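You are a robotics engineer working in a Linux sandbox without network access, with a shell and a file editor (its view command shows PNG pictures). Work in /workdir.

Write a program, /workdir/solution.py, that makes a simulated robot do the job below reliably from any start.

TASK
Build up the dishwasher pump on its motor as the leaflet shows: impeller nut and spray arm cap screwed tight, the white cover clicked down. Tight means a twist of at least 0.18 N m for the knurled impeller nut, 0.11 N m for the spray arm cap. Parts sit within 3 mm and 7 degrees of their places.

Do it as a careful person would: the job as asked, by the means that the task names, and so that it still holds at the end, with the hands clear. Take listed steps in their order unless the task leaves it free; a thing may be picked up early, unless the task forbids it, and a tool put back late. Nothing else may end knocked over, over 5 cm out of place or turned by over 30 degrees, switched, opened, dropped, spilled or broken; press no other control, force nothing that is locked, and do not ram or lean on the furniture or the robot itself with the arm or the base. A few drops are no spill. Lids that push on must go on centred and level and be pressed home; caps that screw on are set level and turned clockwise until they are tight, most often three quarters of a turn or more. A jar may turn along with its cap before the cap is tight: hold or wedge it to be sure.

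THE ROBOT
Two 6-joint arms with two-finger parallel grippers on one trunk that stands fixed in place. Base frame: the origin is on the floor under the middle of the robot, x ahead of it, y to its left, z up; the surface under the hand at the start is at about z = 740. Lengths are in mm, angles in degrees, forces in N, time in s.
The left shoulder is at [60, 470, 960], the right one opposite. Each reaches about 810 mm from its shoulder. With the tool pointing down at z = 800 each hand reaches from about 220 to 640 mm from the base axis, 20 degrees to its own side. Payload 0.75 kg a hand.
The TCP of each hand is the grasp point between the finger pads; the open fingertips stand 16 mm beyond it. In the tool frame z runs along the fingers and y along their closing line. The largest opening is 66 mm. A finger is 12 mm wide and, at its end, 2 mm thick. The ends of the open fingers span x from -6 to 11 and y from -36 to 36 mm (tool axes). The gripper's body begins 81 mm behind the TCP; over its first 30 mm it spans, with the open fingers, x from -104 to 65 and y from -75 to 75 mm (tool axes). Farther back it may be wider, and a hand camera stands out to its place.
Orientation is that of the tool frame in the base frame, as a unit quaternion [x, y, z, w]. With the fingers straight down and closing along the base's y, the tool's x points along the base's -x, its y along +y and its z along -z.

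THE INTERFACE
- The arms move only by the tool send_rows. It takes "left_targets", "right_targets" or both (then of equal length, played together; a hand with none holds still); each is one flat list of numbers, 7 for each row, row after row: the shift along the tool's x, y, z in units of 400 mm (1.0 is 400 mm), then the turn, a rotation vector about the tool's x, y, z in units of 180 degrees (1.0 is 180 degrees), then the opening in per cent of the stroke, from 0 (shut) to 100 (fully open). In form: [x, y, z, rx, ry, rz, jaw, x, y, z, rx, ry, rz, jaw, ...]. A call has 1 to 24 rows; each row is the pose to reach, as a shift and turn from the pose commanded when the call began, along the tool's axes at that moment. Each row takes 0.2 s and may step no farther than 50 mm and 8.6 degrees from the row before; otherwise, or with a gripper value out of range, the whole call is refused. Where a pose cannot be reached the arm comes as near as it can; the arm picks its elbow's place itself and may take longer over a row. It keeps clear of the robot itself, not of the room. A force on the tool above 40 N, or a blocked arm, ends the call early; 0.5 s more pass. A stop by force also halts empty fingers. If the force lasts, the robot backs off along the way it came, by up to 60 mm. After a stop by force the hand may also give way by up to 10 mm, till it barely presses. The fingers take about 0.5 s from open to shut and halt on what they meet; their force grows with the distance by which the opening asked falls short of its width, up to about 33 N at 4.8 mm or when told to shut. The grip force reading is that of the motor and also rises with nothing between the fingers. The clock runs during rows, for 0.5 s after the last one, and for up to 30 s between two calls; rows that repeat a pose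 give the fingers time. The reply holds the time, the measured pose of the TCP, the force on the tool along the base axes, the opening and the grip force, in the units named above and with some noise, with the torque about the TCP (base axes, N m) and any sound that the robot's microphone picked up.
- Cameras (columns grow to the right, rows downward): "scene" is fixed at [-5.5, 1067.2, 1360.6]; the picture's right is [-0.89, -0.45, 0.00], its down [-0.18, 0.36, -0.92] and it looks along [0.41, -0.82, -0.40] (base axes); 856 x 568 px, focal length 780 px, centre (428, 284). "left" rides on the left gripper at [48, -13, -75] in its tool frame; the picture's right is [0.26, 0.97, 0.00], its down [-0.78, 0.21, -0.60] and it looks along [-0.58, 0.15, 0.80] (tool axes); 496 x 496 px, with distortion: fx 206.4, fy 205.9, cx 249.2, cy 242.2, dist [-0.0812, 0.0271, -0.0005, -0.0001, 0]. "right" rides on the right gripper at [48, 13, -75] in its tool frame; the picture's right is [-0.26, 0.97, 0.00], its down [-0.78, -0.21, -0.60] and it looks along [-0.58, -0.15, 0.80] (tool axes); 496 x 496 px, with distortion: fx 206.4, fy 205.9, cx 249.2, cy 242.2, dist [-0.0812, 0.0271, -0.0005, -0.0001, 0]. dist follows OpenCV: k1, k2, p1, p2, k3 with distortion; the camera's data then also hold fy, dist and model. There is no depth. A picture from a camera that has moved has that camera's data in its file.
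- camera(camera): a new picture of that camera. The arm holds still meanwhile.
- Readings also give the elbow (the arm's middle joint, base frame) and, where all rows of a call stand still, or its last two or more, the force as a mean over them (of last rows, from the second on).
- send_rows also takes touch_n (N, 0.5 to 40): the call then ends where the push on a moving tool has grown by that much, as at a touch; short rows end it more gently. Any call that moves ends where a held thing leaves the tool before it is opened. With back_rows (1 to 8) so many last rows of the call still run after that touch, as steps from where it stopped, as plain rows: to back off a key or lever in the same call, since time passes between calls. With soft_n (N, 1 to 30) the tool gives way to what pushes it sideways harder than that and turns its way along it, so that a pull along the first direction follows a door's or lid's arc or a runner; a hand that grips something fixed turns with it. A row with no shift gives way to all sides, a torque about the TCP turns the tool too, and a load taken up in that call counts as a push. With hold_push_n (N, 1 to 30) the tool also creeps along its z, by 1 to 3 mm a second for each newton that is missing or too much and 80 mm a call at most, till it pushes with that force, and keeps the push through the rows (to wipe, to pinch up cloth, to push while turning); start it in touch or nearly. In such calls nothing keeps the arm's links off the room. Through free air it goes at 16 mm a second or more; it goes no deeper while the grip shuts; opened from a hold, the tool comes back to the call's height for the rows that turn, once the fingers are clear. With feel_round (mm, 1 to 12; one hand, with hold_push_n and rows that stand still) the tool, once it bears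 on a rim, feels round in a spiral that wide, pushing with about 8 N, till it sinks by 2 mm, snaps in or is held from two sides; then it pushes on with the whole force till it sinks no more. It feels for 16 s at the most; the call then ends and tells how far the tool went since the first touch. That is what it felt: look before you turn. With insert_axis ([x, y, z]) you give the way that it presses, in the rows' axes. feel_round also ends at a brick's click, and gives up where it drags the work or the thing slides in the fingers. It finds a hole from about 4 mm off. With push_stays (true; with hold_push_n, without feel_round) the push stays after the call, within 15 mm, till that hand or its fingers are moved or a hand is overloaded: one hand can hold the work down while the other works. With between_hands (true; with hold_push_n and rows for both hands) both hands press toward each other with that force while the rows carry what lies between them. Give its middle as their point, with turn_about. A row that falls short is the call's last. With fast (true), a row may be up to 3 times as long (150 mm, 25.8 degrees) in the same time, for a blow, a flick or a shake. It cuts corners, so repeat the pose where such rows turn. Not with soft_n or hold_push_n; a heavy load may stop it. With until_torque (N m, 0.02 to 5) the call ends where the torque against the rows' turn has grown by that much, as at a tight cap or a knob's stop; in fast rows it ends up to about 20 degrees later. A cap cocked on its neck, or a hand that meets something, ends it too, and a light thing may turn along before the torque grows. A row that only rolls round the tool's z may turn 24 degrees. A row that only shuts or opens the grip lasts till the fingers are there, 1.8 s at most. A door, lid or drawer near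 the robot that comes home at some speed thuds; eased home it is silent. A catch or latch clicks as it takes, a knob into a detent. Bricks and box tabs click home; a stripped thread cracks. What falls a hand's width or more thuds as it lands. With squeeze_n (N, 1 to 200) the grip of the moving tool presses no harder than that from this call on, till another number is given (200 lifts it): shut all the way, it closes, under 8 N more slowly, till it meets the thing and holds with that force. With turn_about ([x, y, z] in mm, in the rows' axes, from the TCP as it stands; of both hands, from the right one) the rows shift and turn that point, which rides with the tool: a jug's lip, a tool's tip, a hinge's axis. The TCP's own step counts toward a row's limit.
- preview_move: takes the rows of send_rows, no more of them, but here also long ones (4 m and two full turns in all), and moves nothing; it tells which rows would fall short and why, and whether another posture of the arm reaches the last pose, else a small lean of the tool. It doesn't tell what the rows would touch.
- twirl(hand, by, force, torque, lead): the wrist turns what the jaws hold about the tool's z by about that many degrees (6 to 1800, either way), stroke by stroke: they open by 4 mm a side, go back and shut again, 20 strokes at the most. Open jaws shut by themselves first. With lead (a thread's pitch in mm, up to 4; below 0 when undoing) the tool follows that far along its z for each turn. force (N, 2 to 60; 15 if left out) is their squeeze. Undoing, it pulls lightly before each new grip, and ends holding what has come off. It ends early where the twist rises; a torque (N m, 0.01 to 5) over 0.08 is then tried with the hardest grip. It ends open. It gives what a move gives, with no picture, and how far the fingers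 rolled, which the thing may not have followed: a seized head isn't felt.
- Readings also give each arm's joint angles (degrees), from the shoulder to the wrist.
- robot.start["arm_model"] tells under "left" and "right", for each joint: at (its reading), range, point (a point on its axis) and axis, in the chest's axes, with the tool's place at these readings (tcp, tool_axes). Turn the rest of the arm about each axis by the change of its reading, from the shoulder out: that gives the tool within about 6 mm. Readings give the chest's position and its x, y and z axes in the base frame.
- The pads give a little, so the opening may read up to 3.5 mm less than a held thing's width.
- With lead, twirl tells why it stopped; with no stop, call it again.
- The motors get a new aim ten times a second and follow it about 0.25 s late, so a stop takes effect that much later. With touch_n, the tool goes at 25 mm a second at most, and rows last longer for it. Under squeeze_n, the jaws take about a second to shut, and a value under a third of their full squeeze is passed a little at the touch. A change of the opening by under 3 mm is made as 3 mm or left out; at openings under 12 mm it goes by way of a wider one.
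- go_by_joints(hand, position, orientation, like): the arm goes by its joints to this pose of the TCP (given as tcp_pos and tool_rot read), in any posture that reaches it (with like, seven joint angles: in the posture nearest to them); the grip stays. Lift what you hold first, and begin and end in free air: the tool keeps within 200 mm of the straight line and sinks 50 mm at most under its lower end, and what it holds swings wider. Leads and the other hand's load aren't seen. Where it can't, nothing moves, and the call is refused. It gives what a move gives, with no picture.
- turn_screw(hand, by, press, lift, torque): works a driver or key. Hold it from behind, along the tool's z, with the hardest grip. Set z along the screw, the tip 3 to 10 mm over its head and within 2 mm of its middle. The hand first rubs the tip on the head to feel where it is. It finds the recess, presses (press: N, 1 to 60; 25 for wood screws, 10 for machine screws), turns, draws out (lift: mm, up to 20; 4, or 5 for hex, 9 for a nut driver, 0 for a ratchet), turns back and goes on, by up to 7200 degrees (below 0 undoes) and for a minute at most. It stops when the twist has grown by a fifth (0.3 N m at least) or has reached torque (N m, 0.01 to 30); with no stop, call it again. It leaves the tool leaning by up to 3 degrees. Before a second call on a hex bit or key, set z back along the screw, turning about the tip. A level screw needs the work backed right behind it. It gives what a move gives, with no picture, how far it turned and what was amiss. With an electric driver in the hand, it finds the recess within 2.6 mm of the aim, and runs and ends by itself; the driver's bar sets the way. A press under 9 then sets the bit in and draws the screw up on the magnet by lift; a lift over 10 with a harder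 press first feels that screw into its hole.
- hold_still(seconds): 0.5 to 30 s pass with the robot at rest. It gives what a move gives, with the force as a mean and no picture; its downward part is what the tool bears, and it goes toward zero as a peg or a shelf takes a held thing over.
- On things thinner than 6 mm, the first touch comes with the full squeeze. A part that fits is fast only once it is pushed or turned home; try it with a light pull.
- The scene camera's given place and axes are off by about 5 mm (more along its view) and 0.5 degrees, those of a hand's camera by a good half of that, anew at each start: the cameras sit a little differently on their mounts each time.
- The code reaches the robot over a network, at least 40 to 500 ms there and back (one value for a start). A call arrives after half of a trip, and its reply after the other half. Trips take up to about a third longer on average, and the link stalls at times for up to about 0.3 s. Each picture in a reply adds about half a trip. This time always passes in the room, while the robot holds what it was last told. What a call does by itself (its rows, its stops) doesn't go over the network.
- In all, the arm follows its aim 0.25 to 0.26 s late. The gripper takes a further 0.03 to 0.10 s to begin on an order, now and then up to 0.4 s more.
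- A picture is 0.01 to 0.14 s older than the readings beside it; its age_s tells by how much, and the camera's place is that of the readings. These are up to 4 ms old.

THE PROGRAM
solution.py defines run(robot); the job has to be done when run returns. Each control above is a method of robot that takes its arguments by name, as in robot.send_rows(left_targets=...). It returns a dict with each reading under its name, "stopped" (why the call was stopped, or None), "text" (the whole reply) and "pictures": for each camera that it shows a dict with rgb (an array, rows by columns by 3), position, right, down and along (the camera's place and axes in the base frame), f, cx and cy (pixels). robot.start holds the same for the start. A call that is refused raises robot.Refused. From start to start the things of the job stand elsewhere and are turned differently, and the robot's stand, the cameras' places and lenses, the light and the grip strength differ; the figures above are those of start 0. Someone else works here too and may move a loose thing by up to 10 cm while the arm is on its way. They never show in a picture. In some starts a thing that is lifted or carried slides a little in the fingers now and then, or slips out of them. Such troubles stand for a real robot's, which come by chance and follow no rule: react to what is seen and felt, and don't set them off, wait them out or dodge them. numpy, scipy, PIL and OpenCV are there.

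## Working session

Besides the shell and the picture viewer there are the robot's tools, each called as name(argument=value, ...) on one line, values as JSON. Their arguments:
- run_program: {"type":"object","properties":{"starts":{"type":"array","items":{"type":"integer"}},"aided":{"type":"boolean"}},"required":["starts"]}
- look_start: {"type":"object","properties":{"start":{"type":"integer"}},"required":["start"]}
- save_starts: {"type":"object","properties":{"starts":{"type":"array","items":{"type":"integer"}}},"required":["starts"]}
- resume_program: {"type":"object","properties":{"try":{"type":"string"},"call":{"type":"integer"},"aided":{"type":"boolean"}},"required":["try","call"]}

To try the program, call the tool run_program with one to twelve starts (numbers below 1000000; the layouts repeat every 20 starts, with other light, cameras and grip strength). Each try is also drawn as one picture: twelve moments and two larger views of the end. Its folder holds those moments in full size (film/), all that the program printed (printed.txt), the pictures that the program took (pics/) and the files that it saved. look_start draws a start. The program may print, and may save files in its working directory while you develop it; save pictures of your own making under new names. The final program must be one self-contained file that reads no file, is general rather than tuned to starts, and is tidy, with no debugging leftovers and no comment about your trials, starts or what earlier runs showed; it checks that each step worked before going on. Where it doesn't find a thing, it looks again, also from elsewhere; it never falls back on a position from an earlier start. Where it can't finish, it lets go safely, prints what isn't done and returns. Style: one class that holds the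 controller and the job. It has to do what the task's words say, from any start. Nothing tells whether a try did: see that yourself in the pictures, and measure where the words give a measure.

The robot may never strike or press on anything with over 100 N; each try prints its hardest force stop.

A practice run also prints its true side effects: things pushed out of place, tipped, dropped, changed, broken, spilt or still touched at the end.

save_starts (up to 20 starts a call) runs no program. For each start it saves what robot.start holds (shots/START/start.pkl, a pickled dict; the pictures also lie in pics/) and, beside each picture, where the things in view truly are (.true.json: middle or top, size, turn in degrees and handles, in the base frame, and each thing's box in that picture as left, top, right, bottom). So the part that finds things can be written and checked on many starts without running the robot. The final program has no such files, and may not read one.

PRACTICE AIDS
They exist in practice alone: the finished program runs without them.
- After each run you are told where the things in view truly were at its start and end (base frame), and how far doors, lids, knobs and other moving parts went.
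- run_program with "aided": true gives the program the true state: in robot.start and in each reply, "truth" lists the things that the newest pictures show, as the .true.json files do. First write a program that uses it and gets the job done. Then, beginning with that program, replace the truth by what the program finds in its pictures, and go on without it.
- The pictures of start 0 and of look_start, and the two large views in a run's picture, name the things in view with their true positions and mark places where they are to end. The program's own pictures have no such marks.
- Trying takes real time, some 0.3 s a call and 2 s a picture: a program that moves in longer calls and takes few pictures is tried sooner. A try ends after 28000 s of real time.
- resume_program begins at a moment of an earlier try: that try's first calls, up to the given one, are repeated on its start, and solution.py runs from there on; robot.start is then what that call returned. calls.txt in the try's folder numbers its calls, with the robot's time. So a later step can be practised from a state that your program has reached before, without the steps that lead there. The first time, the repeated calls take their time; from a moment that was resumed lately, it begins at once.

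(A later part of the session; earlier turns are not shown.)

run_program(starts=[79,80,84,89,91,93,94,98], aided=true)

```text
start 79: the program ran to its end; ended at 904 s after 865 calls; force stops 0; side effects: none; picture: runs/057_start79/film.png
truly, at the start (base frame, mm): dishwasher pump motor middle [450.0, 45.0, 801.0], turned 89.0 degrees; shaft seal middle [360.0, 207.0, 748.0], turned -90.0 degrees; green drain impeller middle [345.0, 282.0, 758.0], turned -5.0 degrees; pump plate middle [364.0, 397.0, 750.0], turned 134.0 degrees; brass washer middle [430.0, 207.0, 748.0], turned -90.0 degrees; blue wash impeller middle [515.0, 237.0, 754.0], turned -90.0 degrees; mesh filter middle [529.0, 402.0, 766.0], turned 87.0 degrees; red bearing ring middle [440.0, -126.0, 748.0], turned -88.0 degrees; red bearing ring middle [348.0, -228.0, 748.0], turned -103.0 degrees; spray arm middle [476.0, -309.0, 753.0], turned 2.0 degrees; knurled impeller nut middle [595.0, 237.0, 750.0], turned -90.0 degrees; pump cover middle [551.0, -162.0, 795.0], turned -88.0 degrees; spray arm cap middle [361.0, -168.0, 757.0], turned -88.0 degrees; spray arm tray middle [473.0, -224.0, 746.0], turned -88.0 degrees; wide pump tray middle [475.0, 322.0, 746.0], turned -90.0 degrees
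truly, at the end (base frame, mm): dishwasher pump motor middle [340.0, 15.0, 801.0], turned 118.0 degrees; pump plate middle [339.0, 15.0, 816.0], turned 89.0 degrees; mesh filter middle [340.0, 15.0, 809.0], turned 39.0 degrees; red bearing ring middle [340.0, 15.0, 902.0], turned -71.0 degrees; spray arm middle [340.0, 15.0, 889.0], turned 15.0 degrees; pump cover middle [340.0, 15.0, 865.0], turned -62.0 degrees; spray arm cap middle [340.0, 15.0, 920.0], turned -89.0 degrees; wide pump tray middle [475.0, 322.0, 746.0], turned -90.0 degrees; spray arm tray middle [473.0, -224.0, 746.0], turned -88.0 degrees; ginger tin middle [435.0, -685.0, 778.0], turned -95.0 degrees; nutmeg tin middle [515.0, -685.0, 778.0], turned -84.0 degrees
The pump is built up.
calls 866 clock 903.9 cpu 37

start 80: the program ran to its end; ended at 972 s after 955 calls; force stops 0; side effects: none; picture: runs/057_start80/film.png
truly, at the start (base frame, mm): dishwasher pump motor middle [613.0, -53.0, 801.0], turned 12.0 degrees; shaft seal middle [410.0, 107.0, 748.0], turned -90.0 degrees; green drain impeller middle [420.0, 187.0, 758.0], turned -90.0 degrees; pump plate middle [435.0, 297.0, 750.0], turned -90.0 degrees; brass washer middle [480.0, 107.0, 748.0], turned -90.0 degrees; blue wash impeller middle [565.0, 137.0, 754.0], turned -90.0 degrees; mesh filter middle [609.0, 304.0, 766.0], turned -16.0 degrees; red bearing ring middle [498.0, -249.0, 748.0], turned -89.0 degrees; red bearing ring middle [464.0, -352.0, 748.0], turned 59.0 degrees; spray arm middle [532.0, -434.0, 753.0], turned 1.0 degrees; knurled impeller nut middle [645.0, 137.0, 750.0], turned -90.0 degrees; pump cover middle [609.0, -287.0, 795.0], turned -89.0 degrees; spray arm cap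 middle [419.0, -291.0, 757.0], turned -89.0 degrees; wide pump tray middle [525.0, 222.0, 746.0], turned -90.0 degrees; spray arm tray middle [530.0, -349.0, 746.0], turned -89.0 degrees
truly, at the end (base frame, mm): dishwasher pump motor middle [394.0, -58.0, 801.0], turned 4.0 degrees; pump plate middle [393.0, -59.0, 816.0], turned -124.0 degrees; blue wash impeller middle [393.0, -58.0, 842.0], turned -115.0 degrees; mesh filter middle [394.0, -58.0, 809.0], turned -54.0 degrees; red bearing ring middle [394.0, -58.0, 902.0], turned -102.0 degrees; red bearing ring middle [394.0, -58.0, 876.0], turned 94.0 degrees; spray arm middle [393.0, -58.0, 889.0], turned 15.0 degrees; knurled impeller nut middle [394.0, -58.0, 858.0], turned -149.0 degrees; pump cover middle [394.0, -58.0, 865.0], turned -56.0 degrees; spray arm cap middle [394.0, -58.0, 920.0], turned -79.0 degrees; spray arm tray middle [530.0, -349.0, 746.0], turned -89.0 degrees; wide pump tray middle [525.0, 222.0, 746.0], turned -90.0 degrees
The pump is built up.
calls 956 clock 971.9 cpu 38

start 84: the program ran to its end; ended at 972 s after 873 calls; force stops 0; side effects: none; picture: runs/057_start84/film.png
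truly, at the start (base frame, mm): dishwasher pump motor middle [585.0, 112.0, 801.0], turned -6.0 degrees; shaft seal middle [416.0, 272.0, 748.0], turned -90.0 degrees; green drain impeller middle [427.0, 352.0, 758.0], turned -90.0 degrees; pump plate middle [455.0, 493.0, 750.0], turned 69.0 degrees; brass washer middle [486.0, 272.0, 748.0], turned -90.0 degrees; blue wash impeller middle [571.0, 301.0, 754.0], turned -90.0 degrees; mesh filter middle [629.0, 460.0, 766.0], turned 161.0 degrees; red bearing ring middle [493.0, -86.0, 748.0], turned -88.0 degrees; red bearing ring middle [495.0, -161.0, 748.0], turned -88.0 degrees; spray arm middle [528.0, -270.0, 753.0], turned 2.0 degrees; knurled impeller nut middle [651.0, 301.0, 750.0], turned -90.0 degrees; pump cover middle [604.0, -123.0, 795.0], turned -88.0 degrees; spray arm cap middle [414.0, -128.0, 757.0], turned -88.0 degrees; spray arm tray middle [526.0, -185.0, 746.0], turned -88.0 degrees; wide pump tray middle [532.0, 386.0, 746.0], turned -90.0 degrees
truly, at the end (base frame, mm): dishwasher pump motor middle [397.0, 59.0, 801.0], turned 45.0 degrees; pump plate middle [398.0, 59.0, 816.0], turned 15.0 degrees; mesh filter middle [397.0, 58.0, 809.0], turned 112.0 degrees; red bearing ring middle [397.0, 59.0, 902.0], turned -74.0 degrees; spray arm middle [397.0, 59.0, 889.0], turned 15.0 degrees; pump cover middle [397.0, 59.0, 865.0], turned -63.0 degrees; spray arm cap middle [397.0, 59.0, 920.0], turned -90.0 degrees; wide pump tray middle [532.0, 386.0, 746.0], turned -90.0 degrees; ginger tin middle [485.0, -635.0, 778.0], turned -95.0 degrees; nutmeg tin middle [565.0, -635.0, 778.0], turned -84.0 degrees; spray arm tray middle [526.0, -185.0, 746.0], turned -88.0 degrees
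The pump is built up.
calls 874 clock 971.7 cpu 37

start 89: the program ran to its end; ended at 1184 s after 946 calls; force stops 0; side effects: none; picture: runs/057_start89/film.png
truly, at the start (base frame, mm): dishwasher pump motor middle [505.0, -94.0, 801.0], turned 87.0 degrees; shaft seal middle [365.0, 66.0, 748.0], turned -90.0 degrees; green drain impeller middle [391.0, 155.0, 758.0], turned -71.0 degrees; pump plate middle [381.0, 270.0, 750.0], turned 31.0 degrees; brass washer middle [435.0, 65.0, 748.0], turned -90.0 degrees; blue wash impeller middle [520.0, 95.0, 754.0], turned -90.0 degrees; mesh filter middle [552.0, 259.0, 766.0], turned 40.0 degrees; red bearing ring middle [435.0, -293.0, 748.0], turned -88.0 degrees; red bearing ring middle [408.0, -404.0, 748.0], turned 163.0 degrees; spray arm middle [471.0, -477.0, 753.0], turned 2.0 degrees; knurled impeller nut middle [600.0, 94.0, 750.0], turned -90.0 degrees; pump cover middle [547.0, -330.0, 795.0], turned -88.0 degrees; spray arm cap middle [357.0, -335.0, 757.0], turned -88.0 degrees; wide pump tray middle [481.0, 180.0, 746.0], turned -90.0 degrees; spray arm tray middle [468.0, -392.0, 746.0], turned -88.0 degrees
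truly, at the end (base frame, mm): dishwasher pump motor middle [341.0, -63.0, 801.0], turned 37.0 degrees; pump plate middle [341.0, -64.0, 816.0], turned 0.0 degrees; blue wash impeller middle [341.0, -63.0, 842.0], turned -114.0 degrees; mesh filter middle [341.0, -63.0, 809.0], turned 3.0 degrees; red bearing ring middle [341.0, -63.0, 876.0], turned -58.0 degrees; red bearing ring middle [341.0, -63.0, 902.0], turned -152.0 degrees; spray arm middle [341.0, -63.0, 889.0], turned 15.0 degrees; knurled impeller nut middle [341.0, -63.0, 858.0], turned -151.0 degrees; pump cover middle [341.0, -63.0, 865.0], turned -49.0 degrees; spray arm cap middle [341.0, -63.0, 920.0], turned -72.0 degrees; spray arm tray middle [468.0, -392.0, 746.0], turned -88.0 degrees; wide pump tray middle [481.0, 180.0, 746.0], turned -90.0 degrees; nylon bearing ring middle [605.0, 555.0, 744.0], turned -90.0 degrees; swivel spout middle [700.0, 455.0, 792.0], turned -90.0 degrees; nylon bearing ring middle [605.0, 630.0, 744.0], turned -90.0 degrees
The pump is built up.
calls 947 clock 1184.2 cpu 38

start 91: the program ran to its end; ended at 955 s after 957 calls; force stops 0; side effects: none; picture: runs/057_start91/film.png
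truly, at the start (base frame, mm): dishwasher pump motor middle [530.0, -111.0, 801.0], turned -76.0 degrees; shaft seal middle [362.0, 51.0, 748.0], turned -90.0 degrees; green drain impeller middle [425.0, 131.0, 758.0], turned 130.0 degrees; pump plate middle [364.0, 248.0, 750.0], turned 57.0 degrees; brass washer middle [432.0, 51.0, 748.0], turned -90.0 degrees; blue wash impeller middle [517.0, 81.0, 754.0], turned -90.0 degrees; mesh filter middle [546.0, 232.0, 766.0], turned -90.0 degrees; red bearing ring middle [450.0, -295.0, 748.0], turned -90.0 degrees; red bearing ring middle [386.0, -406.0, 748.0], turned 164.0 degrees; spray arm middle [478.0, -481.0, 753.0], turned 0.0 degrees; knurled impeller nut middle [597.0, 82.0, 750.0], turned -90.0 degrees; pump cover middle [559.0, -336.0, 795.0], turned -90.0 degrees; spray arm cap middle [369.0, -335.0, 757.0], turned -90.0 degrees; spray arm tray middle [479.0, -396.0, 746.0], turned -90.0 degrees; wide pump tray middle [477.0, 166.0, 746.0], turned -90.0 degrees
truly, at the end (base frame, mm): dishwasher pump motor middle [345.0, -71.0, 801.0], turned -113.0 degrees; pump plate middle [344.0, -71.0, 816.0], turned 30.0 degrees; blue wash impeller middle [345.0, -71.0, 842.0], turned -113.0 degrees; mesh filter middle [344.0, -71.0, 809.0], turned -126.0 degrees; red bearing ring middle [345.0, -71.0, 876.0], turned -47.0 degrees; red bearing ring middle [345.0, -71.0, 902.0], turned -141.0 degrees; spray arm middle [345.0, -71.0, 889.0], turned 20.0 degrees; knurled impeller nut middle [345.0, -71.0, 858.0], turned -142.0 degrees; pump cover middle [345.0, -71.0, 865.0], turned -48.0 degrees; spray arm cap middle [345.0, -71.0, 920.0], turned -60.0 degrees; spray arm tray middle [479.0, -396.0, 746.0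], turned -90.0 degrees; wide pump tray middle [477.0, 166.0, 746.0], turned -90.0 degrees; nylon bearing ring middle [605.0, 555.0, 744.0], turned -90.0 degrees
The pump is built up.
calls 958 clock 955.4 cpu 39

start 93: the program ran to its end; ended at 1225 s after 1149 calls; force stops 0; side effects: none; picture: runs/057_start93/film.png
truly, at the start (base frame, mm): dishwasher pump motor middle [527.0, -56.0, 801.0], turned -124.0 degrees; shaft seal middle [419.0, 127.0, 748.0], turned -91.0 degrees; green drain impeller middle [431.0, 206.0, 758.0], turned -91.0 degrees; pump plate middle [438.0, 341.0, 750.0], turned -102.0 degrees; brass washer middle [489.0, 125.0, 748.0], turned -91.0 degrees; blue wash impeller middle [575.0, 153.0, 754.0], turned -91.0 degrees; mesh filter middle [608.0, 302.0, 766.0], turned -91.0 degrees; red bearing ring middle [495.0, -227.0, 748.0], turned -90.0 degrees; red bearing ring middle [448.0, -342.0, 748.0], turned -168.0 degrees; spray arm middle [525.0, -412.0, 753.0], turned 0.0 degrees; knurled impeller nut middle [655.0, 151.0, 750.0], turned -91.0 degrees; pump cover middle [605.0, -267.0, 795.0], turned -90.0 degrees; spray arm cap middle [415.0, -267.0, 757.0], turned -90.0 degrees; wide pump tray middle [537.0, 239.0, 746.0], turned -91.0 degrees; spray arm tray middle [525.0, -327.0, 746.0], turned -90.0 degrees
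truly, at the end (base frame, mm): dishwasher pump motor middle [391.0, -63.0, 801.0], turned -131.0 degrees; pump plate middle [391.0, -64.0, 816.0], turned -143.0 degrees; blue wash impeller middle [391.0, -63.0, 842.0], turned 77.0 degrees; mesh filter middle [608.0, 302.0, 766.0], turned -91.0 degrees; red bearing ring middle [495.0, -227.0, 748.0], turned -90.0 degrees; red bearing ring middle [448.0, -342.0, 748.0], turned -168.0 degrees; spray arm middle [525.0, -412.0, 753.0], turned 0.0 degrees; knurled impeller nut middle [391.0, -63.0, 861.0], turned 146.0 degrees; pump cover middle [605.0, -267.0, 795.0], turned -90.0 degrees; spray arm cap middle [415.0, -267.0, 757.0], turned -90.0 degrees; spray arm tray middle [525.0, -327.0, 746.0], turned -90.0 degrees; wide pump tray middle [536.0, 239.0, 746.0], turned -91.0 degrees
88 seal: the seal is not where it was
387 nut: the motor is not where it was
404 nut: the motor is not where it was
1111 nut: the nut does not get tight
1139 nut: the motor is not where it was
Giving up: the nut could not be fitted
Not done: nut, filter, cover, lower ring, spray arm, upper ring, cap
calls 1150 clock 1225.2 cpu 33

start 94: the program ran to its end; ended at 179 s after 178 calls; force stops 0; side effects: none; picture: runs/057_start94/film.png
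truly, at the start (base frame, mm): dishwasher pump motor middle [544.0, 40.0, 801.0], turned 69.0 degrees; shaft seal middle [371.0, 220.0, 748.0], turned -89.0 degrees; green drain impeller middle [380.0, 300.0, 758.0], turned -89.0 degrees; pump plate middle [394.0, 411.0, 750.0], turned -89.0 degrees; brass washer middle [441.0, 221.0, 748.0], turned -89.0 degrees; blue wash impeller middle [525.0, 252.0, 754.0], turned -89.0 degrees; mesh filter middle [550.0, 371.0, 766.0], turned 93.0 degrees; red bearing ring middle [420.0, -149.0, 748.0], turned -88.0 degrees; red bearing ring middle [426.0, -262.0, 748.0], turned 119.0 degrees; spray arm middle [443.0, -361.0, 753.0], turned 169.0 degrees; knurled impeller nut middle [605.0, 253.0, 750.0], turned -89.0 degrees; pump cover middle [531.0, -185.0, 795.0], turned -88.0 degrees; spray arm cap middle [342.0, -191.0, 757.0], turned -88.0 degrees; spray arm tray middle [453.0, -248.0, 746.0], turned -88.0 degrees; wide pump tray middle [484.0, 337.0, 746.0], turned -89.0 degrees
truly, at the end (base frame, mm): dishwasher pump motor middle [544.0, 40.0, 801.0], turned 69.0 degrees; shaft seal middle [371.0, 220.0, 748.0], turned -89.0 degrees; green drain impeller middle [380.0, 300.0, 758.0], turned -89.0 degrees; pump plate middle [394.0, 411.0, 750.0], turned -89.0 degrees; blue wash impeller middle [525.0, 252.0, 754.0], turned -89.0 degrees; mesh filter middle [550.0, 371.0, 766.0], turned 93.0 degrees; red bearing ring middle [420.0, -149.0, 748.0], turned -88.0 degrees; red bearing ring middle [426.0, -262.0, 748.0], turned 119.0 degrees; spray arm middle [443.0, -361.0, 753.0], turned 169.0 degrees; knurled impeller nut middle [605.0, 253.0, 750.0], turned -89.0 degrees; pump cover middle [531.0, -185.0, 795.0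], turned -88.0 degrees; spray arm cap middle [342.0, -191.0, 757.0], turned -88.0 degrees; wide pump tray middle [484.0, 337.0, 746.0], turned -89.0 degrees; spray arm tray middle [453.0, -248.0, 746.0], turned -88.0 degrees; ginger tin middle [435.0, -685.0, 778.0], turned -95.0 degrees; nutmeg tin middle [515.0, -685.0, 778.0], turned -84.0 degrees
68 seal: the seal is nowhere to be seen
103 seal: the seal is nowhere to be seen
138 seal: the seal is nowhere to be seen
173 seal: the seal is nowhere to be seen
Giving up: the seal could not be fitted
Not done: seal, green impeller, plate, washer, blue impeller, nut, filter, cover, lower ring, spray arm, upper ring, cap
calls 179 clock 178.9 cpu 36

start 98: the program ran to its end; ended at 1096 s after 1009 calls; force stops 0; side effects: none; picture: runs/057_start98/film.png
truly, at the start (base frame, mm): dishwasher pump motor middle [433.0, -90.0, 801.0], turned 77.0 degrees; shaft seal middle [360.0, 57.0, 748.0], turned -90.0 degrees; green drain impeller middle [397.0, 126.0, 758.0], turned -40.0 degrees; pump plate middle [382.0, 268.0, 750.0], turned 141.0 degrees; brass washer middle [430.0, 57.0, 748.0], turned -90.0 degrees; blue wash impeller middle [515.0, 87.0, 754.0], turned -90.0 degrees; mesh filter middle [570.0, 260.0, 766.0], turned -73.0 degrees; red bearing ring middle [429.0, -273.0, 748.0], turned -91.0 degrees; red bearing ring middle [419.0, -560.0, 744.0], turned 52.0 degrees; spray arm middle [453.0, -410.0, 753.0], turned -176.0 degrees; knurled impeller nut middle [595.0, 87.0, 750.0], turned -90.0 degrees; pump cover middle [538.0, -314.0, 795.0], turned -91.0 degrees; spray arm cap middle [348.0, -311.0, 757.0], turned -91.0 degrees; wide pump tray middle [475.0, 172.0, 746.0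], turned -90.0 degrees; spray arm tray middle [457.0, -373.0, 746.0], turned -91.0 degrees; pump leaflet middle [765.0, -103.0, 873.0], turned -90.0 degrees
truly, at the end (base frame, mm): dishwasher pump motor middle [336.0, -63.0, 801.0], turned 56.0 degrees; pump plate middle [335.0, -63.0, 816.0], turned 110.0 degrees; blue wash impeller middle [336.0, -63.0, 842.0], turned -113.0 degrees; mesh filter middle [336.0, -63.0, 809.0], turned -114.0 degrees; red bearing ring middle [336.0, -63.0, 876.0], turned -63.0 degrees; red bearing ring middle [336.0, -63.0, 902.0], turned -178.0 degrees; spray arm middle [336.0, -63.0, 889.0], turned -164.0 degrees; knurled impeller nut middle [336.0, -63.0, 858.0], turned -146.0 degrees; pump cover middle [336.0, -63.0, 865.0], turned -53.0 degrees; spray arm cap middle [336.0, -63.0, 920.0], turned -64.0 degrees; spray arm tray middle [457.0, -373.0, 746.0], turned -91.0 degrees; wide pump tray middle [475.0, 172.0, 746.0], turned -90.0 degrees; nylon bearing ring middle [605.0, 555.0, 744.0], turned -90.0 degrees
The pump is built up.
calls 1010 clock 1096.3 cpu 40
```

```bash
cd /workdir; wc -l src/*.py; cat dev/part.sh dev/sum.sh
```

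```text
  245 src/a_head.py
  135 src/b_model.py
  391 src/c_vision.py
  203 src/d_motion.py
  465 src/e_job.py
 1439 total
#!/bin/bash
awk -F'[][]' -v a=$2 -v b=$3 '$2>=a && $2<=b' /workdir/runs/$1/trace.txt | sed 's/; the commanded pose is now the measured on.\?//' | cut -c1-${4:-125}
#!/bin/bash
# headline of runs: troubles with context, screw strokes
for d in "$@"; do echo "== $d"; f=/workdir/runs/$d/trace.txt; grep -E 'drag|TROUBLE|found|centre_cover|put_back|pop|SHIFT|thud|crack|search' $f | sed 's/; the commanded pose is now the measured on.\?//' | cut -c1-130; grep stroke $f | sed -E 's/.*stroke (-?[0-9]+) .*yaw (.*)/\1:\2/; s/\.0$//; s/:None//' | tr '\n' ' '; echo; done
```

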